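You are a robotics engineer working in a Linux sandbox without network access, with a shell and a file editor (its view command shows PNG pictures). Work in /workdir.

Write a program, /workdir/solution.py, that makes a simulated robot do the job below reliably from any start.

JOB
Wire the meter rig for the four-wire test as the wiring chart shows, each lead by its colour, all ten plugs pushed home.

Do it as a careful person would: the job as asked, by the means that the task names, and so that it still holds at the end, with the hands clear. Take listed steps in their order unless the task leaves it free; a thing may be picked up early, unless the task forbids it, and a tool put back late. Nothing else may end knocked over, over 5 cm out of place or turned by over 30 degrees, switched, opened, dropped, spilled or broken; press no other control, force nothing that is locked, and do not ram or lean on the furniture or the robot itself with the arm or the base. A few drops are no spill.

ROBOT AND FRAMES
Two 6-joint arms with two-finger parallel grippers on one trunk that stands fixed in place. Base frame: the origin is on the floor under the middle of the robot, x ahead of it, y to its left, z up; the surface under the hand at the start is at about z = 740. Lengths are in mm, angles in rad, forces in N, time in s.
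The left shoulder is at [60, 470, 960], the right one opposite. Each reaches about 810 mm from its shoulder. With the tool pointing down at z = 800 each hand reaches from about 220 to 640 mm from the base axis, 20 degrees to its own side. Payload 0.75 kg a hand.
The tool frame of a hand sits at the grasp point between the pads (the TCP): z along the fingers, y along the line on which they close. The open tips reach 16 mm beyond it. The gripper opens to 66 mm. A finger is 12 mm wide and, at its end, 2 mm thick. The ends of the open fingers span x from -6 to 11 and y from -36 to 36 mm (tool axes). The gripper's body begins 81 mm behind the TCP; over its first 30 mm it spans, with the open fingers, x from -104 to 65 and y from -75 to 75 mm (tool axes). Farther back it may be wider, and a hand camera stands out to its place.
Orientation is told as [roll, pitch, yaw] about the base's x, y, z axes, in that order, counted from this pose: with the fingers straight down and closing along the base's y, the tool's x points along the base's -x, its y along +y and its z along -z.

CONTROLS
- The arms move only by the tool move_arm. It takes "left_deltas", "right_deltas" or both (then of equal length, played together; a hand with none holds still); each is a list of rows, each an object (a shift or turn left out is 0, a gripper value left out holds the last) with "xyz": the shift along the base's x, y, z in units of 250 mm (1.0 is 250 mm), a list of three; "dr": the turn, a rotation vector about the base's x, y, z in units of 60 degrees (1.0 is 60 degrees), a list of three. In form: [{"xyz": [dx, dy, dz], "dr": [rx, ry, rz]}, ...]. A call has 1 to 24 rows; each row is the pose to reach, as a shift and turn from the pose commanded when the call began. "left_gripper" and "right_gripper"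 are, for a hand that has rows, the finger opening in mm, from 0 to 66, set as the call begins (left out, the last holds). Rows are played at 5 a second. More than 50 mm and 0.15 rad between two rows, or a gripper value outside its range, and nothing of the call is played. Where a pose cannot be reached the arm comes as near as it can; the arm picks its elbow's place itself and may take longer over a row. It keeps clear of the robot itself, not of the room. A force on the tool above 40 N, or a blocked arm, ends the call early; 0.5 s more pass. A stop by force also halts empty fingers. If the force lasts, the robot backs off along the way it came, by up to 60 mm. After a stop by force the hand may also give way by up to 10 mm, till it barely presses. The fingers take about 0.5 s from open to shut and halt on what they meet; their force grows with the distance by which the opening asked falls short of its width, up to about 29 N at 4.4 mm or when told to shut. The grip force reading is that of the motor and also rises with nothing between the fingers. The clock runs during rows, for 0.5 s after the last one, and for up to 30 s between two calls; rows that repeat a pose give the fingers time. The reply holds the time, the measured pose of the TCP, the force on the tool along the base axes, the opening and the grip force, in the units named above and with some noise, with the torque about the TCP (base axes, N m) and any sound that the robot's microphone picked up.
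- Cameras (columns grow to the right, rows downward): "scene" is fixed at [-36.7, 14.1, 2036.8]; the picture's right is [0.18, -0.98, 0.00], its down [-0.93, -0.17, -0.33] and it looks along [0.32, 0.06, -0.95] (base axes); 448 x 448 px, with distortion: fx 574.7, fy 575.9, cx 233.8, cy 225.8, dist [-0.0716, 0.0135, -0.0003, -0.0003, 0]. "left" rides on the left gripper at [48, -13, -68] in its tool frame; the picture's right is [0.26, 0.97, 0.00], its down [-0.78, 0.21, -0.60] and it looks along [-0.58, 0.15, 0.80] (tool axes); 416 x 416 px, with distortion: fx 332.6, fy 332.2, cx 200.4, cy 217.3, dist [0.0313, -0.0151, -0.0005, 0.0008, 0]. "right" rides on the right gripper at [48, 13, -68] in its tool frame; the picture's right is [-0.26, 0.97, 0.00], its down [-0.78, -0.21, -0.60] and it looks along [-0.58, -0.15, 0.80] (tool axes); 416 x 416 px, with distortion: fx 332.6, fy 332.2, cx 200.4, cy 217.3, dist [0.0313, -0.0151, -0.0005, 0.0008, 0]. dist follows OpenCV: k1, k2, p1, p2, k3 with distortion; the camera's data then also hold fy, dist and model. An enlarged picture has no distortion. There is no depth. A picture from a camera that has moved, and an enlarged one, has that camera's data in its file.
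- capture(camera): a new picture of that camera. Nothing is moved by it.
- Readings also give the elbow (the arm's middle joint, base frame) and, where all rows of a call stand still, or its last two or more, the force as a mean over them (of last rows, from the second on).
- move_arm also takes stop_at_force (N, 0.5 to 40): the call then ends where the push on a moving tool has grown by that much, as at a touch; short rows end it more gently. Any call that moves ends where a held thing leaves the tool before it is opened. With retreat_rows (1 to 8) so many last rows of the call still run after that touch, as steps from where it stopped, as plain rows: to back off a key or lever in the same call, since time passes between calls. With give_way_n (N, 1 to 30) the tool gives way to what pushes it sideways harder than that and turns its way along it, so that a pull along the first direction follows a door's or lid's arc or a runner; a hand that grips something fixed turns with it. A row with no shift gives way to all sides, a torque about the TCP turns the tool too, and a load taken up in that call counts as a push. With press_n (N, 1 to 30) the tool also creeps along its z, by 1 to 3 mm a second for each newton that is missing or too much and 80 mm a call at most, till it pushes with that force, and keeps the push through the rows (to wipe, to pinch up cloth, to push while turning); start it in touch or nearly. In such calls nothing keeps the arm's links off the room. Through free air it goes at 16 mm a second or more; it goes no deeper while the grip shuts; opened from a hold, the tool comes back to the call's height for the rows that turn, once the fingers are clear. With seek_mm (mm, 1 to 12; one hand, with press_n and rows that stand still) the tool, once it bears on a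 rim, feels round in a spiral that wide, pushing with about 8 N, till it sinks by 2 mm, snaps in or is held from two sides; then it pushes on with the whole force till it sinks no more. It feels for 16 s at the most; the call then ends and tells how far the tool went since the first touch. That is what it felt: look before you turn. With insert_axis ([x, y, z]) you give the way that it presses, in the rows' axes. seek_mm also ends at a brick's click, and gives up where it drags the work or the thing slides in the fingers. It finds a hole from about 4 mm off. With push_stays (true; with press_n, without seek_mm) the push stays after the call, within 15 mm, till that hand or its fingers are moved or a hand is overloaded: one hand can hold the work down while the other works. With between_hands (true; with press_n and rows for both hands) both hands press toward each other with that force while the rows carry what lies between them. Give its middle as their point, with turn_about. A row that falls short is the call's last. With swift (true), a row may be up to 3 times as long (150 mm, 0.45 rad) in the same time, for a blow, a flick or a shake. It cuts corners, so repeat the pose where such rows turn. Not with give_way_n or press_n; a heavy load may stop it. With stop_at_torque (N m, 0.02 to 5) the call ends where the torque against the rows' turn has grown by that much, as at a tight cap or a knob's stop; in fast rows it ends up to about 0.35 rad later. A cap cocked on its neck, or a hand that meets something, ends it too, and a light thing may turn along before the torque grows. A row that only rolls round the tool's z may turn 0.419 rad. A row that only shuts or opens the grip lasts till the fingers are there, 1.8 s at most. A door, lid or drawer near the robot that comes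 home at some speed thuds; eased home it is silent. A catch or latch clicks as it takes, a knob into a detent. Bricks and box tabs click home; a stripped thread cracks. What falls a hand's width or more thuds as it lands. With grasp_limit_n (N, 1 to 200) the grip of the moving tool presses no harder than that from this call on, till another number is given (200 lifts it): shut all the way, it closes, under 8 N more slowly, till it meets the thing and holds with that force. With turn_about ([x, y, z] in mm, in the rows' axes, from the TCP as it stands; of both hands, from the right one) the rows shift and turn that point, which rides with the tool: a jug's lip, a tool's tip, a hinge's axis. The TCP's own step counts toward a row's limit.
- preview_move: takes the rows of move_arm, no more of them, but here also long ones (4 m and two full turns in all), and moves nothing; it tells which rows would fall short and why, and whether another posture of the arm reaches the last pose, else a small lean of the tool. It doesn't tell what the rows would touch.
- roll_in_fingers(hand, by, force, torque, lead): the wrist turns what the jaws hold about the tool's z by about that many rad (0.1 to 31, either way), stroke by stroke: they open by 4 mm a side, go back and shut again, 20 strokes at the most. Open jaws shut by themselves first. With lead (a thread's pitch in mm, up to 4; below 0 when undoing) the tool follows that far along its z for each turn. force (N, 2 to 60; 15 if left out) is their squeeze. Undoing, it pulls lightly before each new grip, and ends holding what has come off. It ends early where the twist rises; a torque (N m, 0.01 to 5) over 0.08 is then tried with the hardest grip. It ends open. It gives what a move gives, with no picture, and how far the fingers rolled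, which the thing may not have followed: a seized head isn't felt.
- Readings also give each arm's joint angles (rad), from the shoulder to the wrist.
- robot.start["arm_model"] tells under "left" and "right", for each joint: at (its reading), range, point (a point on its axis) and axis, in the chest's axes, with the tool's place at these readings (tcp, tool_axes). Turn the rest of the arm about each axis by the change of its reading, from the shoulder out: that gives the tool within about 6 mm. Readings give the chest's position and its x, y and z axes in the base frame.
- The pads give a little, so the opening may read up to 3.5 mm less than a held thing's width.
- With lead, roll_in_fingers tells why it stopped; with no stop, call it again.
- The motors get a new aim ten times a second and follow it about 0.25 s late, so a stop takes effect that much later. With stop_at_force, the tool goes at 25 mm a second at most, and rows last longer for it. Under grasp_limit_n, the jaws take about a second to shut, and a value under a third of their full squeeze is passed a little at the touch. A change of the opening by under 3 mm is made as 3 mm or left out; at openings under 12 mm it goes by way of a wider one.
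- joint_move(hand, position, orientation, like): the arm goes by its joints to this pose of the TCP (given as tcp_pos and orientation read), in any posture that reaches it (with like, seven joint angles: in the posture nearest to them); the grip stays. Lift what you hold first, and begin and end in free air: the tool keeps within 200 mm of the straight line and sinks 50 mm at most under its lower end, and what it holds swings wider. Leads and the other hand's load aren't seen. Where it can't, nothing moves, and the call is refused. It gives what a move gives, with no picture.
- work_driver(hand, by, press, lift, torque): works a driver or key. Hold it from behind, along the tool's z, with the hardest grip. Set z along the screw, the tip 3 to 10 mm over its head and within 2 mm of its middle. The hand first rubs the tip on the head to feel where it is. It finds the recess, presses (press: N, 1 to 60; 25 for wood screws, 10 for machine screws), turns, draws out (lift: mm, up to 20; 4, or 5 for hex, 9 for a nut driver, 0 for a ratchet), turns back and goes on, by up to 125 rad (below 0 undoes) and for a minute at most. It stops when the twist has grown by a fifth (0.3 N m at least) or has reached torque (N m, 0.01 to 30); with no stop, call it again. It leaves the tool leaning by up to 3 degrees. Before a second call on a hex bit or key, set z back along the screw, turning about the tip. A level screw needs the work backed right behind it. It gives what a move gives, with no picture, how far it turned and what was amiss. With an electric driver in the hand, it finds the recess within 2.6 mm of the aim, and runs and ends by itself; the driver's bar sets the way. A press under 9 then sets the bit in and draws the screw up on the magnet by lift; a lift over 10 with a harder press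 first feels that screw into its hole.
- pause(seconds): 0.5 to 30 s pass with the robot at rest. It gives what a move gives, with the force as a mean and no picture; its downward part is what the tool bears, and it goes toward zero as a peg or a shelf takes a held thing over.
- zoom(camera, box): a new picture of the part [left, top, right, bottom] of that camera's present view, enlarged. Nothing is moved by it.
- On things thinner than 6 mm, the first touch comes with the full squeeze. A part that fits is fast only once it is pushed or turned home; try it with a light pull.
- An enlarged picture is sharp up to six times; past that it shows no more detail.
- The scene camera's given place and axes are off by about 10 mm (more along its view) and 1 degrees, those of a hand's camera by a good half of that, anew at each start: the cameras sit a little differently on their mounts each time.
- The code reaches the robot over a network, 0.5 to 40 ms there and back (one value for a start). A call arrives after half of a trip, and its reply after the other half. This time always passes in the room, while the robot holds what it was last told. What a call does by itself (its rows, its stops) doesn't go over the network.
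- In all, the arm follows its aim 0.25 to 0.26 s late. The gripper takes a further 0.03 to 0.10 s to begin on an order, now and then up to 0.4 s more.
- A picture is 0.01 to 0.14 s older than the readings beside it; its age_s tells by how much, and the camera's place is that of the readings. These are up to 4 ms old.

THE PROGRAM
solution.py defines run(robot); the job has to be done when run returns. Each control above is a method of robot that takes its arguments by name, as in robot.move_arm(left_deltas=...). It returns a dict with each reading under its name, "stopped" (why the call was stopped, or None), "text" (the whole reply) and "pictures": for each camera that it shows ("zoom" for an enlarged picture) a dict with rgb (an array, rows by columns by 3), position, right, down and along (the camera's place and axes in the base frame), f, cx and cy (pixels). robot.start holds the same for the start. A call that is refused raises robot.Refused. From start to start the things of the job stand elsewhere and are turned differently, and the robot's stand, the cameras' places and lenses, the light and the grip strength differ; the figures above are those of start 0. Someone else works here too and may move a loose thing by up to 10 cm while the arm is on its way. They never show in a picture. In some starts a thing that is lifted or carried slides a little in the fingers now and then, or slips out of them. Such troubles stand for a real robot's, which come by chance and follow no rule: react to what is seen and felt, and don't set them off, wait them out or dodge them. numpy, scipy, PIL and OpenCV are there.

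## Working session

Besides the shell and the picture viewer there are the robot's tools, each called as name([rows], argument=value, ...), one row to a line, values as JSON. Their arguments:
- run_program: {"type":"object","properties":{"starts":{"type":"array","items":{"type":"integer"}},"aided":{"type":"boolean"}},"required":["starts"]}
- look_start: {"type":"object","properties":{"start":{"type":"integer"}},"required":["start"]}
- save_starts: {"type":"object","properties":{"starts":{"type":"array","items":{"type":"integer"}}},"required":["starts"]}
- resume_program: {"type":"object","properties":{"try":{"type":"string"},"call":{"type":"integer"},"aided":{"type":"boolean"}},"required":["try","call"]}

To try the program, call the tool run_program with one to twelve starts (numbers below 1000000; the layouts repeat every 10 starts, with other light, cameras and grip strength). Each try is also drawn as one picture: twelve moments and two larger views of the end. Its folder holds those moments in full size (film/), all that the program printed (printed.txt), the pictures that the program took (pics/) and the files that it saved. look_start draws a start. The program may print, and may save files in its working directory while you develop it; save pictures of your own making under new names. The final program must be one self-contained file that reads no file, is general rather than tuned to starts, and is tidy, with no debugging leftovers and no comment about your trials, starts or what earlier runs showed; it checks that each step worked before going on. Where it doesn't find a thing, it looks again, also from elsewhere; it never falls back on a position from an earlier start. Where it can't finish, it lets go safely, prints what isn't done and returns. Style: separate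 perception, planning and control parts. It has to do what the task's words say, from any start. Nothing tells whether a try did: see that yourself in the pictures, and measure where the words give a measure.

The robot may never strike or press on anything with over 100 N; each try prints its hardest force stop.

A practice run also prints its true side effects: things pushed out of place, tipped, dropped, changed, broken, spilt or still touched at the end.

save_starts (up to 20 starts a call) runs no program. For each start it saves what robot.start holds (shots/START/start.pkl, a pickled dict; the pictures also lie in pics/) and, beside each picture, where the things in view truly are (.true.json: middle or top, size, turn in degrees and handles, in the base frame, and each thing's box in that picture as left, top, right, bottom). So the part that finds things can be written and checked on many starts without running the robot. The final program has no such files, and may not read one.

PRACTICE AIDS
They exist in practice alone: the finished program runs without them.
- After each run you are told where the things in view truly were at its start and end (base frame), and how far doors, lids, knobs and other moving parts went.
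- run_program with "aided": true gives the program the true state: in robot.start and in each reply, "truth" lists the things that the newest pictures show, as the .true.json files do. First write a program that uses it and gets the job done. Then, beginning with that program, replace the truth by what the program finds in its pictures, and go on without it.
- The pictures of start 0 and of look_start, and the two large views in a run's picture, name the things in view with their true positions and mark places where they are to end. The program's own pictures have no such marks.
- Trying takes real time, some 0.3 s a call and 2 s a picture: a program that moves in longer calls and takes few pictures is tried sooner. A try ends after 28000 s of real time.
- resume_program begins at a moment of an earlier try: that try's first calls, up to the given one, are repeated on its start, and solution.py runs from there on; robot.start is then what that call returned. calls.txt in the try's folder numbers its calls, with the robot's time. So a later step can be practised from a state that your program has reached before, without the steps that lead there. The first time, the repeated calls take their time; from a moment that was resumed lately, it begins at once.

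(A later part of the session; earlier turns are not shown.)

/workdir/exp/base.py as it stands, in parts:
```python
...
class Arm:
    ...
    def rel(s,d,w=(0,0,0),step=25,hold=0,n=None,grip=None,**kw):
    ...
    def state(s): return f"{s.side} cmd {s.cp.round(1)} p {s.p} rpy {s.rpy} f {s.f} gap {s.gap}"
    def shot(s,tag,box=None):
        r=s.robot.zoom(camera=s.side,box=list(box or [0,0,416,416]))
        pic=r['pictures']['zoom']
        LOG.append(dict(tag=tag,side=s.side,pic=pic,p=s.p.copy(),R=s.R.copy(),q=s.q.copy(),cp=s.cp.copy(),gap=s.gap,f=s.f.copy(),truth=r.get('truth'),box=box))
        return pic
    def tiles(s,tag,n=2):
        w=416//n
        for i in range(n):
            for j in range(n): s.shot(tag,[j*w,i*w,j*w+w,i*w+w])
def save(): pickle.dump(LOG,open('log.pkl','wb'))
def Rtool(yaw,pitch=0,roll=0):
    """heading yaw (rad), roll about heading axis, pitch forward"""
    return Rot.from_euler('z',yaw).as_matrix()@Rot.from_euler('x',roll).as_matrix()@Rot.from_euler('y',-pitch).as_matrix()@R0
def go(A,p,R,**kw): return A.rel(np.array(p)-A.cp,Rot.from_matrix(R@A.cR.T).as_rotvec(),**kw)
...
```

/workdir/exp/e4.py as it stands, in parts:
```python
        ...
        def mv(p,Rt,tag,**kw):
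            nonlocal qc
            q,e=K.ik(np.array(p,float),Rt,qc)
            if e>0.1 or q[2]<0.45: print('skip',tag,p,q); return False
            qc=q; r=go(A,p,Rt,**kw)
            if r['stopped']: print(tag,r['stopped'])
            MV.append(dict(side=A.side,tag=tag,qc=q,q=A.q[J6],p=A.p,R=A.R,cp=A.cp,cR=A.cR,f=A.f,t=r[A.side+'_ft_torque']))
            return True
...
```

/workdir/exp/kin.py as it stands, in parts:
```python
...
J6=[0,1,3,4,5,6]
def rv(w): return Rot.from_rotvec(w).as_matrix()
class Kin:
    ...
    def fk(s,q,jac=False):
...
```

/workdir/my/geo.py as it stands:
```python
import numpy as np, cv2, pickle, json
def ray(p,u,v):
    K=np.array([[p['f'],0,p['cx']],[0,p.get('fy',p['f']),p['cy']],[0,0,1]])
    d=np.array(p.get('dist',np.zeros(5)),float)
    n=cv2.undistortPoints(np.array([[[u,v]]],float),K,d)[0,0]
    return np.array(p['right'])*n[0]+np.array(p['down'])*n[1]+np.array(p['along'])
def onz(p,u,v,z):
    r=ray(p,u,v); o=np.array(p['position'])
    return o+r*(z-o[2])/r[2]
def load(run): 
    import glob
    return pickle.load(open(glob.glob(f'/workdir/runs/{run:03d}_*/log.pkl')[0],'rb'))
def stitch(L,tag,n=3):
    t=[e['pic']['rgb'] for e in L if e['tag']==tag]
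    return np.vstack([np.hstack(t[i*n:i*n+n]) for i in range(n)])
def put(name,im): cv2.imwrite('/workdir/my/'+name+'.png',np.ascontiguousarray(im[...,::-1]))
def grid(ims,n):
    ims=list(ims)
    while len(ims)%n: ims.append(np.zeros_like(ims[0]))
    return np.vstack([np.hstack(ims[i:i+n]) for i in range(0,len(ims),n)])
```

```bash
cd /workdir && cat > my/sfm.py <<'EOF'
import sys; sys.path.insert(0,'my'); sys.path.insert(0,'exp')
from geo import *; from kin import *
from scipy.optimize import least_squares
from scipy.sparse import lil_matrix
np.set_printoptions(precision=2,suppress=True,linewidth=200)
L=load(6)
tags=[e['tag'] for e in L if not e['tag'].endswith('t')]
sift=cv2.SIFT_create(contrastThreshold=0.02)
V=[]
for t in tags:
    tl=[e for e in L if e['tag']==t+'t']; pts=[];des=[]
    for e in tl:
        p=e['pic']; g=cv2.cvtColor(p['rgb'],cv2.COLOR_RGB2GRAY)
        k,d=sift.detectAndCompute(g,None)
        if d is None: continue
        pts+=[((x.pt[0]-0.25-p['cx'])/p['f'],(x.pt[1]-0.25-p['cy'])/p['f']) for x in k]; des.append(d)
    p=tl[0]['pic']; Rc=Rot.from_matrix(np.array([p['right'],p['down'],p['along']]).T).as_matrix()
    des=np.vstack(des); des=np.sqrt(des/des.sum(1,keepdims=True)).astype(np.float32)
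    V.append(dict(tag=t,pts=np.array(pts),des=des,R=Rc,o=np.array(p['position']),e=tl[0]))
print(len(V),[len(v['pts']) for v in V])
bf=cv2.BFMatcher()
par={}
def find(a):
    while par.setdefault(a,a)!=a: a=par[a]
    return a
for i in range(len(V)):
    for j in range(i+1,len(V)):
        a,b=V[i],V[j]
        if np.linalg.norm(a['o']-b['o'])>230: continue
        m=[x for x,y in bf.knnMatch(a['des'],b['des'],k=2) if x.distance<0.75*y.distance]
        if len(m)<12: continue
        pa=a['pts'][[x.queryIdx for x in m]]; pb=b['pts'][[x.trainIdx for x in m]]
        ok=np.linalg.norm(pa-pb,axis=1)>0.004
        ra=np.c_[pa,np.ones(len(pa))]@a['R'].T; rb=np.c_[pb,np.ones(len(pb))]@b['R'].T
        bl=b['o']-a['o']; n=np.cross(ra,bl); n/=np.linalg.norm(n,axis=1)[:,None]
        ok&=np.abs((n*rb).sum(1))<0.12
        if ok.sum()<12: continue
        E,inl=cv2.findEssentialMat(pa[ok],pb[ok],np.eye(3),cv2.RANSAC,0.999,0.0015)
        if inl is None or inl.sum()<12: continue
        for x,o in zip(np.array(m)[ok],inl.ravel()):
            if o: par[find((i,x.queryIdx))]=find((j,x.trainIdx))
tr={}
for a in list(par): tr.setdefault(find(a),[]).append(a)
tracks=[t for t in tr.values() if len(t)>=3 and len(set(i for i,_ in t))==len(t)]
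def tri(t):
    A=np.zeros((3,3));b=np.zeros(3)
    for i,k in t:
        r=V[i]['R']@np.r_[V[i]['pts'][k],1]; r/=np.linalg.norm(r); P=np.eye(3)-np.outer(r,r); A+=P;b+=P@V[i]['o']
    return np.linalg.solve(A+1e-9*np.eye(3),b)
X=np.array([tri(t) for t in tracks]); ok=(X[:,0]>300)&(X[:,0]<900)&(X[:,2]>700)&(X[:,2]<1000)
tracks=[t for t,o in zip(tracks,ok) if o]; X=X[ok]
print(len(tracks))
n=len(V); C=np.zeros((n,6)); R0s=np.array([v['R'] for v in V]); O=np.array([v['o'] for v in V])
obs=np.array([(i,ti,*V[i]['pts'][k]) for ti,t in enumerate(tracks) for i,k in t])
import scipy.sparse as sp, scipy.sparse.linalg as spl
Rs=R0s.copy(); Os=O.copy()
for it in range(40):
    ci=obs[:,0].astype(int); pi=obs[:,1].astype(int)
    d=X[pi]-Os[ci]; c=np.einsum('nji,nj->ni',Rs[ci],d); r=(c[:,:2]/c[:,2:]-obs[:,2:])*666
    e=np.linalg.norm(r,axis=1); sc=max(0.7,30*0.75**it); w=1/np.sqrt(1+(e/sc)**2)/(1 if it<25 else np.sqrt(1+(e/sc)**2))
    Jp=np.zeros((len(r),2,3)); Jp[:,0,0]=Jp[:,1,1]=666/c[:,2]; Jp[:,:,2]=-666*c[:,:2]/c[:,2:]**2
    JX=Jp@Rs[ci].transpose(0,2,1); Jw=np.cross(JX,d[:,None,:])
    Jall=np.concatenate([-JX,Jw,JX],2)*w[:,None,None]
    cols=np.concatenate([ci[:,None]*6+np.arange(6),6*n+pi[:,None]*3+np.arange(3)],1)
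    J=sp.csr_matrix((Jall.ravel(),(np.repeat(np.arange(2*len(r)),9),np.repeat(cols,2,0).ravel())),shape=(2*len(r),6*n+3*len(X)))
    pw=np.r_[np.tile([0.03]*3+[3]*3,n),np.full(3*len(X),1e-2)]
    pr=np.r_[np.c_[Os-O,Rot.from_matrix(Rs@R0s.transpose(0,2,1)).as_rotvec()].ravel(),np.zeros(3*len(X))]
    dx=spl.spsolve((J.T@J+sp.diags(pw**2)).tocsc(),-J.T@(r*w[:,None]).ravel()-pw**2*pr)
    dc=dx[:6*n].reshape(n,6); Os+=dc[:,:3]; Rs=Rot.from_rotvec(dc[:,3:]).as_matrix()@Rs; X+=dx[6*n:].reshape(-1,3)
print('median',np.median(e),(e<1.5).mean())
for i,v in enumerate(V):
    print(v['tag'],((ci==i)&(e<1.5)).sum(),R0s[i].T@(Os[i]-O[i]),np.degrees(Rot.from_matrix(R0s[i].T@Rs[i]).as_rotvec()))
good=np.bincount(pi,e<1.0)>=4
pickle.dump(dict(tags=tags,Rs=Rs,Os=Os,X=X[good],cnt=[((ci==i)&(e<1.5)).sum() for i in range(n)]),open('my/sfm.pkl','wb'))
EOF
time python3 my/sfm.py
```

```text
40 [646, 596, 760, 686, 659, 609, 860, 703, 717, 803, 416, 710, 963, 726, 726, 815, 493, 838, 997, 823, 850, 601, 891, 589, 571, 785, 708, 528, 510, 856, 768, 831, 868, 529, 630, 892, 842, 758, 542, 736]
825
median 0.185372589887282 0.8738698010849909
left0 100 [-4.66  0.32  3.22] [ 1.18  3.53 -2.08]
left1 110 [-3.36  3.49  5.15] [ 0.41  4.07 -1.87]
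left2 77 [-8.14 -1.59 -0.  ] [ 2.01  2.23 -2.65]
left3 78 [-4.77  3.01  5.95] [ 0.93  3.92 -1.95]
left4 79 [-10.42   0.23   1.99] [ 1.25  2.48 -2.67]
left5 100 [-3.93  2.31  5.16] [ 0.12  3.94 -1.97]
left6 140 [-2.58  0.6   4.49] [ 0.96  3.76 -1.89]
left7 145 [-1.78  3.8   6.44] [ 0.36  4.13 -1.74]
left8 84 [-5.95 -2.81  0.74] [ 1.83  2.57 -2.31]
left9 140 [-3.08  2.87  6.75] [ 0.76  4.13 -1.82]
left10 45 [-7.16  1.08  3.17] [ 1.03  3.11 -2.28]
left11 129 [-2.55  3.17  6.69] [-0.07  4.04 -1.81]
left12 150 [-0.19  0.79  6.43] [ 0.84  3.75 -1.68]
left13 114 [0.36 3.61 7.6 ] [ 0.43  4.06 -1.63]
left14 70 [-3.16 -3.41  1.87] [ 1.73  2.7  -1.95]
left15 87 [-0.49  3.2   7.91] [ 0.81  4.04 -1.7 ]
left16 53 [-3.76  2.42  3.94] [ 0.81  3.43 -1.98]
left17 77 [-0.56  3.69  8.8 ] [-0.14  4.   -1.72]
left18 135 [1.76 0.58 7.67] [ 0.83  3.64 -1.49]
left19 132 [2.19 3.4  8.44] [ 0.54  3.95 -1.49]
left20 115 [1.46 2.85 8.74] [ 0.82  4.06 -1.59]
left21 37 [-1.75  3.2   5.17] [ 0.65  3.63 -1.82]
left22 119 [ 0.81  4.29 10.24] [-0.09  3.96 -1.57]
right0 87 [-0.18 -6.28 -7.78] [-0.57  3.07 -1.69]
right1 72 [ 0.8  -3.49 -9.16] [-0.59  2.69 -1.58]
right2 75 [ 3.79 -7.98 -6.91] [-1.18  3.27 -2.18]
right3 106 [ 3.02 -2.86 -6.75] [-0.96  2.57 -1.79]
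right4 34 [ 2.45 -4.9  -7.28] [-0.95  3.2  -1.75]
right5 61 [-1.08 -4.19 -9.2 ] [-0.21  2.89 -1.55]
right6 142 [-1.94 -5.41 -8.39] [-0.54  3.1  -1.78]
right7 103 [-0.93 -1.99 -9.66] [-0.52  2.75 -1.71]
right8 75 [ 1.76 -8.07 -7.86] [-1.06  3.35 -2.29]
right9 120 [ 1.21 -2.26 -7.31] [-0.9   2.63 -1.87]
right10 50 [ 0.74 -3.39 -8.76] [-0.76  3.21 -1.83]
right11 78 [-2.57 -2.88 -8.88] [-0.21  2.98 -1.65]
right12 147 [-3.9  -4.49 -8.95] [-0.38  3.16 -1.9 ]
right13 141 [ -2.78  -1.47 -10.21] [-0.47  2.84 -1.8 ]
right14 108 [-0.54 -1.42 -8.4 ] [-0.78  2.66 -1.92]
right15 60 [ -0.04  -2.05 -10.52] [-0.53  3.11 -1.89]
right16 91 [-4.21 -1.62 -9.23] [-0.16  2.99 -1.77]
real	0m32.123s
user	0m33.829s
sys	0m1.711s
```

```bash
cd /workdir && cat > my/rect.py <<'EOF'
import sys; sys.path.insert(0,'my'); sys.path.insert(0,'exp')
from geo import *; from kin import *
np.set_printoptions(precision=3,suppress=True,linewidth=200)
S=pickle.load(open('my/sfm.pkl','rb')); X=S['X']; L=load(6)
rng=np.random.default_rng(0)
def plane(X,n0,tol=0.3):
    best=None
    for i in range(3000):
        a,b,c=X[rng.choice(len(X),3,replace=False)]; n=np.cross(b-a,c-a); n/=np.linalg.norm(n)+1e-9
        if abs(n@n0)<0.97: continue
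        k=np.abs((X-a)@n)<tol
        if best is None or k.sum()>best.sum(): best=k
    P=X[best]; c=P.mean(0); n=np.linalg.svd(P-c)[2][2]; n*=np.sign(n@n0); print(best.sum(),c,n,np.std((P-c)@n)); return c,n
ct,nt=plane(X[(X[:,2]>770)&(X[:,2]<810)&(X[:,0]<660)],np.array([0,0,1]))
cf,nf=plane(X[(X[:,2]<785)&(X[:,0]>500)],np.array([1,0,0]))
print('angle',nt@nf)
ez=nt; ey=np.cross(nt,nf); ey/=np.linalg.norm(ey); ex=np.cross(ey,ez); Rr=np.array([ex,ey,ez]).T
o=cf+ez*((ct-cf)@ez)
Y=(X-o)@Rr
print(np.histogram(Y[Y[:,0]<-10,2],bins=np.arange(-56,-28,1)))
pickle.dump((Rr,o),open('my/frame.pkl','wb'))
def rectify(P):
    acc=[];
    for i,t in enumerate(S['tags']):
        if S['cnt'][i]<60: continue
        c=((P@Rr.T+o)-S['Os'][i])@S['Rs'][i]; im=np.full(P.shape,np.nan,np.float32)
        for e in L:
            if e['tag']!=t+'t': continue
            p=e['pic']; u=(c[...,0]/c[...,2]*p['f']+p['cx']).astype(np.float32); v=(c[...,1]/c[...,2]*p['f']+p['cy']).astype(np.float32)
            ok=(u>=0)&(u<=415)&(v>=0)&(v<=415)&(v-p['cy']<0.45*p['f'])&(np.abs((u-p['cx'])/p['f']-0.02)<0.38-0.0*(v-p['cy'])/p['f'])
            im[ok]=cv2.remap(p['rgb'],u,v,cv2.INTER_CUBIC)[ok]
        acc.append(im.astype(np.float16))
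    out=np.zeros(P.shape,np.uint8)
    for r in range(0,P.shape[0],50): out[r:r+50]=np.nan_to_num(np.nanmedian(np.array([a[r:r+50] for a in acc],np.float32),0))
    return out
s=4
ys=270-np.arange(540*s)/s; zs=5-np.arange(60*s)/s; xs=120-np.arange(130*s)/s
F=rectify(np.stack(np.broadcast_arrays(0.,ys[None,:],zs[:,None]),-1)); T=rectify(np.stack(np.broadcast_arrays(xs[:,None],ys[None,:],0.),-1))
np.savez('my/rect.npz',F=F,T=T)
im=np.vstack([T,F]); put('a',np.vstack([im[:,:1080],im[:,1080:]]))
EOF
time python3 my/rect.py 2>&1 | grep -v Warn
```

```text
  for r in range(0,P.shape[0],50): out[r:r+50]=np.nan_to_num(np.nanmedian(np.array([a[r:r+50] for a in acc],np.float32),0))
153 [570.27  107.495 807.717] [-0.019 -0.014  1.   ] 0.1490558996551316
14 [506.521 100.886 767.148] [0.999 0.004 0.037] 0.13521315929949723
angle 0.01760339165916874
(array([0, 4, 0, 0, 0, 0, 0, 0, 0, 0, 0, 0, 0, 0, 0, 0, 0, 0, 0, 0, 0, 0, 0, 0, 0, 0, 0]), array([-56, -55, -54, -53, -52, -51, -50, -49, -48, -47, -46, -45, -44, -43, -42, -41, -40, -39, -38, -37, -36, -35, -34, -33, -32, -31, -30, -29]))
real	0m12.610s
user	0m12.231s
sys	0m1.403s
```

View /workdir/my/a.png

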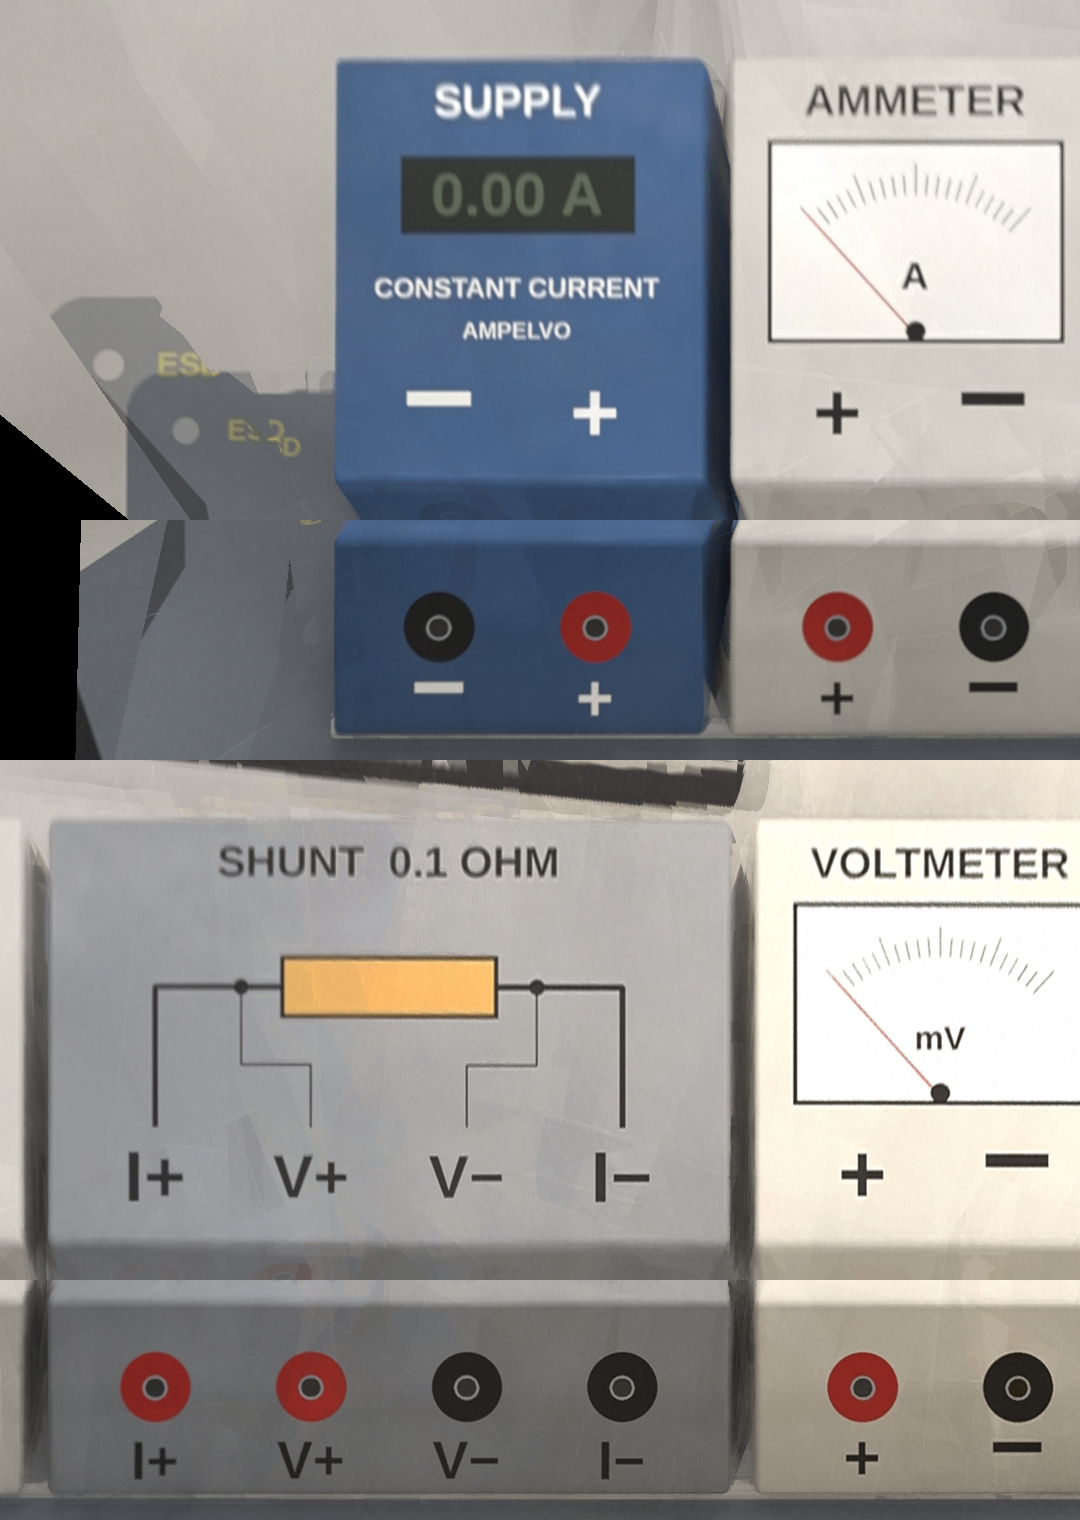

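```bash
cd /workdir && cat > my/cal1.py <<'EOF'
import sys; sys.path.insert(0,'my'); sys.path.insert(0,'exp')
from geo import *; from kin import *
from scipy.optimize import least_squares
np.set_printoptions(precision=2,suppress=True,linewidth=200)
S=pickle.load(open('my/sfm.pkl','rb')); L=load(6); s=pickle.load(open('shots/0/start.pkl','rb'))
MV=[m for m in pickle.load(open('runs/006_start0/mv.pkl','rb'))]
K={a:Kin(s,a) for a in ['left','right']}
D=[]
for i,t in enumerate(S['tags']):
    e=[e for e in L if e['tag']==t+'t'][1]; p=e['pic']; side=e['side']
    Rc=Rot.from_matrix(np.array([p['right'],p['down'],p['along']]).T).as_matrix()
    k=[j for j,m in enumerate(MV) if m['side']==side and np.allclose(m['cp'],e['cp'])][0]
    q=e['q'][J6]; pp,RR,J,P=K[side].fk(q,True)
    dq=np.sign(MV[k]['q']-MV[k-1]['q']) if MV[k-1]['side']==side and k>0 else np.zeros(6)
    ms=[(0.8,0.5*(P[1]+P[2]),1),(0.75,0.5*(P[2]+P[4]),2),(0.9,pp-110*RR[:,2]-10*RR[:,0],5)]
    tau=np.array([sum(np.cross(c-P[j],[0,0,-9.81*m])@J[3:,j] for m,c,top in ms if j<=top)/1000 for j in range(6)])
    if S['cnt'][i]>=45: D.append(dict(side=side,q=q,Rc=Rc,o=np.array(p['position']),Rs=S['Rs'][i],Os=S['Os'][i],dq=dq,tau=tau,p=pp,R=RR,t=t))
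def res(x,use):
    Rg=rv(x[:3]); out=[]
    for d in D:
        y=x[7:31] if d['side']=='left' else x[31:55]
        p,R=K[d['side']].fk(d['q']+y[:6]+use[0]*y[12:18]*d['tau']+use[1]*y[18:24]*d['dq'])
        Rm=d['R'].T@d['Rc']; tm=d['R'].T@(d['o']-d['p'])
        o=p+R@(tm+y[6:9]); Rc=R@rv(y[9:12])@Rm
        c=np.array([500,50,780.])
        Os=Rg@(d['Os']-c)*(1+x[6])+c+x[3:6]; Rs=Rg@d['Rs']
        out.append(np.r_[R.T@((o+Rc[:,2]*120)-(Os+Rs[:,2]*120)),Rot.from_matrix(Rc@Rs.T).as_rotvec()*200])
    pr=np.r_[np.zeros(7),np.tile(np.r_[[1/0.03]*6,[1/4]*3,[1/0.01]*3,[1/0.02]*6,[1/0.01]*6],2)]*0.3
    return np.r_[np.array(out).ravel(),pr*x]
for use in [(0,0),(1,0),(0,1),(1,1)]:
    r=least_squares(res,np.zeros(55),args=(use,),x_scale='jac'); x=r.x
    e=r.fun[:6*len(D)].reshape(-1,6)
    print(use,'rms',e.std(0),'glob',np.degrees(x[:3]),x[3:6],'scale',x[6]*100)
    for y in (x[7:31],x[31:55]): print('   dq deg',np.degrees(y[:6]),'mount',y[6:9],np.degrees(y[9:12]),'comp mrad/Nm',y[12:18]*1e3,'back',y[18:]*1e3)
print(np.array([d['tau'] for d in D]).std(0),np.array([d['tau'] for d in D]).mean(0))
pickle.dump(x,open('my/cal1.pkl','wb'))
EOF
time python3 my/cal1.py
```

```text
(0, 0) rms [0.19 0.24 0.28 0.22 0.25 0.16] glob [-0.65  1.05  0.27] [  5.46   2.94 -10.18] scale 2.6807354360724682
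   dq deg [-0.91 -0.02 -0.16  1.16  2.21  2.34] mount [-5.57 -0.31 10.34] [ 0.21  0.47 -0.24] comp mrad/Nm [ 0.  0. -0. -0.  0.  0.] back [ 0. -0.  0. -0.  0.  0.]
   dq deg [ 0.22  0.06 -0.09  0.84 -0.18 -3.55] mount [1.8  1.03 0.21] [-0.04 -0.18 -0.35] comp mrad/Nm [0. 0. 0. 0. 0. 0.] back [0. 0. 0. 0. 0. 0.]
(1, 0) rms [0.19 0.21 0.23 0.19 0.25 0.15] glob [-0.57  1.05  0.34] [  5.35   3.28 -10.02] scale 2.637337314160519
   dq deg [-0.92 -0.26  0.2   1.16  2.28  2.37] mount [-5.57 -0.5  10.18] [ 0.15  0.46 -0.25] comp mrad/Nm [-0.    0.47 -1.56 -1.27 -5.81 -4.62] back [-0.  0. -0.  0.  0.  0.]
   dq deg [ 0.22  0.59 -1.2   0.89 -0.37 -3.58] mount [1.79 0.89 0.2 ] [-0.06 -0.14 -0.36] comp mrad/Nm [-0.   -1.09  5.36 -3.64  9.29 -8.65] back [0. 0. 0. 0. 0. 0.]
(0, 1) rms [0.21 0.21 0.27 0.18 0.23 0.14] glob [-0.64  1.03  0.27] [  5.64   3.   -10.04] scale 2.6480585197703816
   dq deg [-0.94  0.06 -0.24  1.15  2.2   2.31] mount [-5.48 -0.39  9.86] [ 0.22  0.46 -0.25] comp mrad/Nm [-0. -0. -0. -0. -0.  0.] back [-0.36 -0.12  0.04 -0.42  0.53 -0.  ]
   dq deg [ 0.21  0.04 -0.1   0.84 -0.18 -3.56] mount [1.72 1.07 0.37] [-0.03 -0.17 -0.35] comp mrad/Nm [ 0. -0. -0.  0.  0.  0.] back [-0.08  0.04 -0.11 -0.1  -0.56 -0.01]
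(1, 1) rms [0.19 0.17 0.22 0.17 0.23 0.15] glob [-0.57  1.03  0.31] [  5.86   3.25 -10.22] scale 2.542513374924234
   dq deg [-0.96  0.01 -0.21  1.17  2.18  2.32] mount [-5.51 -0.53  9.82] [ 0.15  0.48 -0.25] comp mrad/Nm [ 0.    0.21 -0.2  -4.24 -1.03 -1.13] back [-0.38 -0.16  0.05 -0.42  0.49  0.1 ]
   dq deg [ 0.21  0.89 -1.5   0.88 -0.39 -3.55] mount [ 1.69  0.82 -0.14] [-0.04 -0.12 -0.36] comp mrad/Nm [ 0.   -1.45  6.37 -5.87  3.87 -6.93] back [-0.34  0.07  0.03 -0.09 -0.5   0.36]
[0.   0.91 0.24 0.11 0.08 0.01] [0.   7.98 3.54 0.16 0.21 0.01]
real	0m19.633s
user	0m23.664s
sys	0m0.188s
```

```bash
cd /workdir
cat > my/meas.py <<'EOF'
import sys; sys.path.insert(0,'my'); sys.path.insert(0,'exp')
from geo import *; from kin import *
np.set_printoptions(precision=2,suppress=True,linewidth=200)
Z=np.load('my/rect.npz'); F,T=Z['F'],Z['T']
Rr,o=pickle.load(open('my/frame.pkl','rb')); x=pickle.load(open('my/cal1.pkl','rb'))
def comps(im,fy,fv,name):
    g=im.astype(np.float32); bg=cv2.medianBlur(im,151).astype(np.float32)
    out=[]
    d=np.linalg.norm(g-bg,axis=2); m=(d>30).astype(np.uint8)
    n,lab,st,ce=cv2.connectedComponentsWithStats(m)
    for i in range(1,n):
        X,Y,W,H,A=st[i]
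        if A<150 or W>420 or H>250 or X<340: continue
        sub=d[Y:Y+H,X:X+W]*(lab[Y:Y+H,X:X+W]==i); th=0.5*np.percentile(sub[sub>0],70)
        big=cv2.resize(np.pad(sub,2),None,fx=4,fy=4,interpolation=cv2.INTER_LINEAR)>th; ys,xs=np.nonzero(big)
        u0,u1=X-2+(xs.min())/4-0.5,X-2+(xs.max()+1)/4-0.5; v0,v1=Y-2+ys.min()/4-0.5,Y-2+(ys.max()+1)/4-0.5
        out.append((fy((u0+u1)/2),fv((v0+v1)/2),(u1-u0)/4*k,(v1-v0)/4*k))
    for r in sorted(out,key=lambda r:-r[0]):
        if name=='F' or r[1]<88 and (r[2]>7.5 or r[3]>9 or r[1]<25): print(name,np.array(r))
k=40/39.
y0=0
fy=lambda u:(270-u/4)*k
comps(F,fy,lambda v:(5-v/4)*k,'F'); comps(T,fy,lambda v:(120-v/4)*k,'T')
Rg=rv(x[:3]); c=np.array([500,50,780.])
print('origin',Rg@(o-c)*(1+x[6])+c+x[3:6],'rot',np.degrees(Rot.from_matrix(Rg@Rr).as_rotvec()))
EOF
python3 my/meas.py
```

```text
F [164.55 -37.69  12.56   2.95]
F [164.39 -22.18  18.01  17.82]
F [124.52 -40.61   8.27   8.65]
F [124.26 -22.21  18.14  18.14]
F [ 84.2  -19.55  26.6   49.74]
F [ 62.37 -40.51   8.08   8.08]
F [ 62.28 -22.15  18.01  17.88]
F [ 22.37 -37.6   12.31   2.37]
F [ 22.15 -22.18  17.88  17.82]
F [ 11.25 -40.8   49.42  19.55]
F [ 2.05  2.21 17.69  6.09]
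F [-10.99 -17.12  10.83  44.74]
F [-25.77   1.67   9.62   3.97]
F [-35.38 -41.09   1.92   9.49]
F [-39.74 -22.18  17.95  17.95]
F [-41.54 -41.31   6.92   7.12]
F [-75.48 -40.96   8.65   9.36]
F [-79.71 -22.12  18.01  17.95]
F [-84.17 -41.09   6.92   7.05]
F [-115.35  -40.96    8.65    9.36]
F [-119.65  -22.18   17.88   17.82]
F [-124.07  -41.12    6.86    1.35]
F [-155.13  -41.06    1.92    9.55]
F [-159.42  -22.18   17.95   17.95]
F [-161.22  -41.25    6.92    1.47]
F [-174.74    1.6    11.92    5.26]
F [-188.85  -17.66   10.13   45.83]
F [-202.53    2.15   16.86    6.22]
F [-220.93  -40.38    8.14    8.21]
F [-221.06  -22.21   18.01   17.88]
F [-260.71  -37.63   12.31    2.56]
F [-260.93  -22.28   17.88   17.88]
F [-267.02  -50.26   19.55    1.28]
T [166.96  49.39  28.01   5.32]
T [164.52  20.99  16.47   3.78]
T [148.49  38.46  19.68   4.49]
T [147.95  49.39   8.85   5.19]
T [144.2   73.21  60.06  19.87]
T [134.81  38.46   8.08   4.49]
T [134.23  49.42  14.49   5.26]
T [124.49  17.24  11.03  11.15]
T [117.15  49.39  18.27   5.32]
T [108.17   1.63  13.4    4.42]
T [62.37 17.28 10.64 10.58]
T [42.12 61.41 76.54 52.95]
T [22.4  20.9  16.09  3.21]
T [ 3.78  8.62 18.85 19.29]
T [-34.2   16.38   2.5   12.5 ]
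T [-42.15  16.19   9.04   9.17]
T [-57.44   2.56  76.03   7.82]
T [-75.06  16.38   9.62  10.58]
T [-84.81  16.09   7.69   7.82]
T [-114.65    0.     36.09    3.33]
T [-114.94   16.31    9.62   10.58]
T [-124.68   16.06    7.69    1.6 ]
T [-153.88   16.22    2.63   12.69]
T [-160.71    1.35   42.31    6.67]
T [-161.83   15.99    9.04    1.86]
T [-220.99   16.83   10.71   10.83]
T [-240.     60.71   73.59   52.31]
T [-260.67   20.48   16.09    3.4 ]
origin [511.98 105.16 796.23] rot [ 0.24 -0.05  0.56]
```

```bash
cd /workdir && cat > exp/e5.py <<'EOF'
def run(robot):
    L=Arm(robot,'left'); R=Arm(robot,'right')
    for A,sg in [(L,1),(R,-1)]:
        go(A,[480,400*sg,950],Rtool(0.5*sg,np.radians(40)),hold=2)
        for g in [66,52,40,28,16]:
            A.rel([0,0,0],hold=4,grip=g); print(A.state())
            A.shot(f'f{A.side}{g}'); A.tiles(f'f{A.side}{g}t',2)
        A.rel([0,0,0],hold=2,grip=66)
    c=np.array([416,347,746.])
    if abs(robot.start['left_tcp_pos'][0]-404.6)<1:
      for k,(yaw,th) in enumerate([(18,0),(18,-25),(70,-20),(108,10),(-40,0),(-70,20),(18,25)]):
        Rt=Rtool(np.radians(yaw),np.radians(th))
        cam=np.array([47.6,-12.5,-67.5]); d=np.array([-0.5,0.15,0.85])
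        p=c-Rt@(cam+d*160)
        print(go(L,p,Rt,hold=4)['stopped'],L.state())
        L.shot(f'p{k}'); L.shot(f'p{k}z',[118,105,288,275])
    save()
EOF
cat exp/base.py exp/kin.py exp/e5.py > solution.py
```

```text
(no output)
```

run_program(starts=[0,1,2])

```text
start 0: the program ran to its end; ended at 52 s after 85 calls; force stops 0; side effects: none; picture: runs/007_start0/film.png
truly, at the start (base frame, mm): black patch lead middle [307.0, 218.0, 744.0]; black plug middle [428.0, 198.0, 746.0], turned -111.0 degrees; black plug middle [406.0, 139.0, 746.0], turned -116.0 degrees; red patch lead middle [290.0, -97.0, 743.0]; red plug middle [404.0, -46.0, 746.0], turned -79.0 degrees; red plug middle [415.0, -107.0, 746.0], turned -84.0 degrees; yellow patch lead middle [353.0, -165.0, 742.0]; yellow plug middle [478.0, -171.0, 746.0], turned -108.0 degrees; yellow plug middle [459.0, -232.0, 746.0], turned -108.0 degrees; green patch lead middle [310.0, 281.0, 742.0]; green plug middle [416.0, 347.0, 746.0], turned -72.0 degrees; green plug middle [435.0, 286.0, 746.0], turned -77.0 degrees; blue patch lead middle [309.0, 12.0, 742.0]; blue plug middle [409.0, 88.0, 746.0], turned -67.0 degrees; blue plug middle [433.0, 29.0, 746.0], turned -67.0 degrees
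truly, at the end (base frame, mm): black patch lead middle [307.0, 218.0, 744.0]; black plug middle [428.0, 198.0, 746.0], turned -111.0 degrees; black plug middle [406.0, 139.0, 746.0], turned -116.0 degrees; red patch lead middle [290.0, -97.0, 743.0]; red plug middle [404.0, -46.0, 746.0], turned -79.0 degrees; red plug middle [415.0, -107.0, 746.0], turned -84.0 degrees; yellow patch lead middle [353.0, -165.0, 742.0]; yellow plug middle [478.0, -171.0, 746.0], turned -108.0 degrees; yellow plug middle [459.0, -232.0, 746.0], turned -108.0 degrees; green patch lead middle [310.0, 281.0, 742.0]; green plug middle [416.0, 347.0, 746.0], turned -72.0 degrees; green plug middle [435.0, 286.0, 746.0], turned -77.0 degrees; blue patch lead middle [309.0, 12.0, 742.0]; blue plug middle [409.0, 88.0, 746.0], turned -67.0 degrees; blue plug middle [433.0, 29.0, 746.0], turned -67.0 degrees; black bearing post middle [461.0, -567.0, 773.0], turned -90.0 degrees
left cmd [480. 400. 950.] p [479.4 400.  952.7] rpy [-0.005 -0.703  0.497] f [-1.6  0.5  3.8] gap 65.9
left cmd [480. 400. 950.] p [479.2 400.3 952.6] rpy [-0.005 -0.703  0.497] f [-3.8  2.8  2.3] gap 51.8
left cmd [480. 400. 950.] p [479.2 400.4 952.5] rpy [-0.003 -0.703  0.497] f [-2.4  1.4  2.2] gap 40.0
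left cmd [480. 400. 950.] p [479.  400.4 951.9] rpy [ 0.    -0.702  0.495] f [-4.2  2.1  1.1] gap 28.1
left cmd [480. 400. 950.] p [479.7 400.4 952.2] rpy [-0.002 -0.709  0.497] f [0.  1.7 3.4] gap 15.8
right cmd [ 480. -400.  950.] p [ 479.5 -399.9  954.5] rpy [ 0.012 -0.698 -0.498] f [-2.3 -1.2  2.7] gap 65.9
right cmd [ 480. -400.  950.] p [ 479.3 -400.   954.3] rpy [ 0.01  -0.698 -0.498] f [0.1 0.1 1.3] gap 51.8
right cmd [ 480. -400.  950.] p [ 479.1 -400.4  954.1] rpy [ 0.009 -0.698 -0.498] f [-3.1 -1.9  1. ] gap 40.0
right cmd [ 480. -400.  950.] p [ 479.3 -400.8  954.2] rpy [ 0.01  -0.702 -0.501] f [0.7 0.5 3.4] gap 28.1
right cmd [ 480. -400.  950.] p [ 479.2 -400.7  953.9] rpy [ 0.007 -0.7   -0.494] f [-0.9  0.3  1.3] gap 15.8
None left cmd [388.7 326.1 814.5] p [386.  328.6 818.1] rpy [-0.003 -0.01   0.314] f [-6.7  3.   2.2] gap 65.9
None left cmd [419.2 335.9 821.8] p [416.5 337.6 823.6] rpy [0.005 0.426 0.319] f [-11.2   2.7   2.1] gap 65.9
None left cmd [424.4 336.5 821.5] p [420.1 336.9 816.6] rpy [0.024 0.339 1.222] f [12.5 -1.8 -5.3] gap 65.9
None left cmd [440.5 308.9 807.8] p [436.5 310.6 809.7] rpy [ 0.    -0.194  1.883] f [-8.8  6.   1.9] gap 65.9
None left cmd [383.8 359.  814.5] p [381.7 359.2 812.8] rpy [-0.019  0.006 -0.695] f [ 9.5 -3.3 -7.3] gap 65.9
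None left cmd [386.8 393.7 799.3] p [388.  393.7 805.3] rpy [-0.005 -0.359 -1.223] f [ 0.3 -1.   4.1] gap 65.9
None left cmd [364.1 318.  794.4] p [360.9 320.7 798.2] rpy [ 0.002 -0.445  0.305] f [-3.7  4.4  3.8] gap 65.9

start 1: the program ran to its end; ended at 28 s after 64 calls; force stops 0; side effects: none; picture: runs/007_start1/film.png
truly, at the start (base frame, mm): black patch lead middle [334.0, 277.0, 742.0]; black plug middle [459.0, 277.0, 746.0], turned -105.0 degrees; black plug middle [443.0, 215.0, 746.0], turned -105.0 degrees; red patch lead middle [301.0, 11.0, 744.0]; red plug middle [430.0, -5.0, 746.0], turned -110.0 degrees; red plug middle [399.0, -61.0, 746.0], turned -112.0 degrees; yellow patch lead middle [334.0, -150.0, 742.0]; yellow plug middle [459.0, -162.0, 746.0], turned -110.0 degrees; yellow plug middle [436.0, -222.0, 746.0], turned -110.0 degrees; green patch lead middle [359.0, 362.0, 742.0]; green plug middle [479.0, 400.0, 746.0], turned -87.0 degrees; green plug middle [482.0, 336.0, 746.0], turned -87.0 degrees; blue patch lead middle [295.0, 38.0, 744.0]; blue plug middle [381.0, 127.0, 746.0], turned -57.0 degrees; blue plug middle [415.0, 76.0, 746.0], turned -61.0 degrees; steel bridge middle [355.0, -435.0, 745.0], turned -86.0 degrees
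truly, at the end (base frame, mm): black patch lead middle [334.0, 277.0, 742.0]; black plug middle [459.0, 277.0, 746.0], turned -105.0 degrees; black plug middle [443.0, 215.0, 746.0], turned -105.0 degrees; red patch lead middle [301.0, 11.0, 744.0]; red plug middle [430.0, -5.0, 746.0], turned -110.0 degrees; red plug middle [399.0, -61.0, 746.0], turned -112.0 degrees; yellow patch lead middle [334.0, -150.0, 742.0]; yellow plug middle [459.0, -162.0, 746.0], turned -110.0 degrees; yellow plug middle [436.0, -222.0, 746.0], turned -110.0 degrees; green patch lead middle [359.0, 362.0, 742.0]; green plug middle [479.0, 400.0, 746.0], turned -87.0 degrees; green plug middle [482.0, 336.0, 746.0], turned -87.0 degrees; blue patch lead middle [295.0, 38.0, 744.0]; blue plug middle [381.0, 127.0, 746.0], turned -57.0 degrees; blue plug middle [415.0, 76.0, 746.0], turned -61.0 degrees; steel bridge middle [355.0, -435.0, 745.0], turned -86.0 degrees
left cmd [480. 400. 950.] p [477.8 400.4 952. ] rpy [-0.002 -0.7    0.499] f [ 0.6 -1.2  4.4] gap 66.0
left cmd [480. 400. 950.] p [477.7 400.3 950.9] rpy [-0.005 -0.701  0.496] f [ 2.4 -1.8  3.9] gap 52.0
left cmd [480. 400. 950.] p [477.6 400.4 950.6] rpy [-0.007 -0.702  0.499] f [ 1.8 -1.5  3.2] gap 40.0
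left cmd [480. 400. 950.] p [477.5 400.4 950.1] rpy [-0.009 -0.701  0.503] f [ 1.  -1.3  2.5] gap 28.0
left cmd [480. 400. 950.] p [477.4 400.5 949.9] rpy [-0.005 -0.7    0.499] f [ 1.7 -0.7  2.9] gap 16.0
right cmd [ 480. -400.  950.] p [ 478.6 -397.9  949.7] rpy [-0.011 -0.688 -0.483] f [ 9.6  4.7 -1.1] gap 66.0
right cmd [ 480. -400.  950.] p [ 478.5 -397.9  949.8] rpy [-0.011 -0.688 -0.483] f [ 6.3  3.  -2. ] gap 52.0
right cmd [ 480. -400.  950.] p [ 478.5 -397.9  949.9] rpy [-0.009 -0.688 -0.483] f [ 6.1  2.9 -2. ] gap 40.0
right cmd [ 480. -400.  950.] p [ 478.4 -397.9  950.1] rpy [-0.009 -0.688 -0.483] f [ 6.7  2.  -3.1] gap 28.0
right cmd [ 480. -400.  950.] p [ 478.3 -398.   950.2] rpy [-0.009 -0.688 -0.483] f [ 6.   2.6 -1.9] gap 16.0

start 2: the program ran to its end; ended at 26 s after 64 calls; force stops 0; side effects: none; picture: runs/007_start2/film.png
truly, at the start (base frame, mm): black patch lead middle [312.0, 97.0, 743.0]; black plug middle [408.0, 177.0, 746.0], turned -62.0 degrees; black plug middle [436.0, 120.0, 746.0], turned -71.0 degrees; red patch lead middle [280.0, -133.0, 742.0]; red plug middle [377.0, -53.0, 746.0], turned -66.0 degrees; red plug middle [404.0, -112.0, 746.0], turned -66.0 degrees; yellow patch lead middle [362.0, -91.0, 747.0]; yellow plug middle [486.0, -104.0, 746.0], turned -113.0 degrees; yellow plug middle [461.0, -163.0, 746.0], turned -113.0 degrees; green patch lead middle [337.0, 279.0, 742.0]; green plug middle [451.0, 331.0, 746.0], turned -80.0 degrees; green plug middle [462.0, 268.0, 746.0], turned -80.0 degrees; blue patch lead middle [296.0, 20.0, 743.0]; blue plug middle [414.0, 56.0, 746.0], turned -87.0 degrees; blue plug middle [420.0, -7.0, 746.0], turned -90.0 degrees
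truly, at the end (base frame, mm): black patch lead middle [312.0, 97.0, 743.0]; black plug middle [408.0, 177.0, 746.0], turned -62.0 degrees; black plug middle [436.0, 120.0, 746.0], turned -71.0 degrees; red patch lead middle [280.0, -133.0, 742.0]; red plug middle [377.0, -53.0, 746.0], turned -66.0 degrees; red plug middle [404.0, -112.0, 746.0], turned -66.0 degrees; yellow patch lead middle [362.0, -91.0, 747.0]; yellow plug middle [486.0, -104.0, 746.0], turned -113.0 degrees; yellow plug middle [461.0, -163.0, 746.0], turned -113.0 degrees; green patch lead middle [337.0, 279.0, 742.0]; green plug middle [451.0, 331.0, 746.0], turned -80.0 degrees; green plug middle [462.0, 268.0, 746.0], turned -80.0 degrees; blue patch lead middle [296.0, 20.0, 743.0]; blue plug middle [414.0, 56.0, 746.0], turned -87.0 degrees; blue plug middle [420.0, -7.0, 746.0], turned -90.0 degrees; black bearing post middle [461.0, -567.0, 773.0], turned -90.0 degrees
left cmd [480. 400. 950.] p [477.5 399.4 953.9] rpy [-0.003 -0.707  0.497] f [0.5 0.2 4.6] gap 66.0
left cmd [480. 400. 950.] p [477.  398.9 953.6] rpy [-0.007 -0.703  0.501] f [-1.4 -0.1  3.3] gap 52.0
left cmd [480. 400. 950.] p [477.2 399.3 953.6] rpy [-0.007 -0.705  0.503] f [-0.1 -0.7  4.3] gap 40.1
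left cmd [480. 400. 950.] p [476.8 399.4 952.8] rpy [-0.002 -0.703  0.494] f [-2.3  0.4  3.5] gap 27.9
left cmd [480. 400. 950.] p [477.1 399.7 952.4] rpy [-0.003 -0.706  0.499] f [-1.8  1.6  1.5] gap 16.0
right cmd [ 480. -400.  950.] p [ 478.5 -399.5  955.1] rpy [ 0.009 -0.705 -0.495] f [-1.4  0.1  2. ] gap 66.0
right cmd [ 480. -400.  950.] p [ 478.2 -399.2  954.9] rpy [ 0.009 -0.703 -0.494] f [-0.3 -0.1  1.9] gap 52.0
right cmd [ 480. -400.  950.] p [ 478.3 -399.5  954.9] rpy [ 0.009 -0.705 -0.494] f [ 1.1 -0.7  2.9] gap 40.1
right cmd [ 480. -400.  950.] p [ 477.9 -399.1  954.2] rpy [ 0.007 -0.7   -0.492] f [-2.  -1.4  1. ] gap 27.9
right cmd [ 480. -400.  950.] p [ 477.9 -399.3  954.2] rpy [ 0.005 -0.701 -0.49 ] f [-2.3 -2.3  1.6] gap 16.0
```

```bash
cd /workdir; ls runs; python3 -c "
import sys; sys.path.insert(0,'my')
from geo import *
L=load(7)
ims=[e['pic']['rgb'][::-1,::-1] for e in L if e['tag'] in ('fleft66','fleft28','fright66','fright28') or e['tag'].endswith('z')]
put('a',grid(ims,4))
"
```

```text
002_start1
003_start0
004_start0
005_start0
006_start0
007_start0
007_start1
007_start2
```

View /workdir/my/a.png

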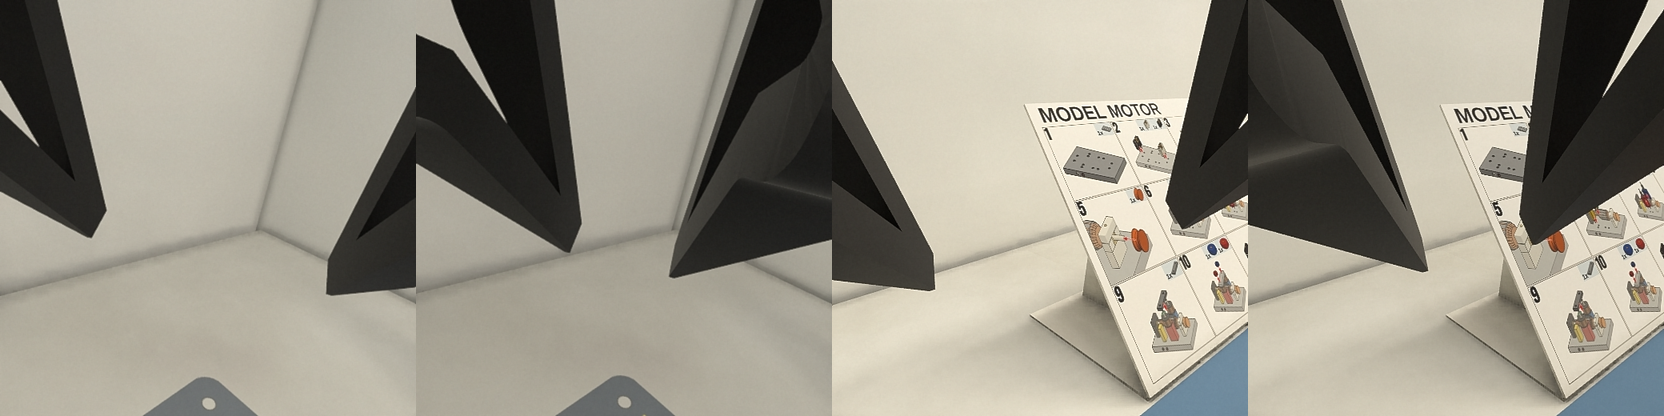

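```bash
cd /workdir; cat >> my/geo.py <<'EOF'
def load(run,start='*'): 
    import glob
    return pickle.load(open(sorted(glob.glob(f'/workdir/runs/{run:03d}_start{start}/log.pkl'))[0],'rb'))
EOF
python3 -c "
import sys; sys.path.insert(0,'my')
from geo import *
L=load(7,0)
ims=[e['pic']['rgb'][::-1,::-1] for e in L if e['tag'].endswith('z')]
put('a',grid(ims,4))
"
```

```text
(no output)
```

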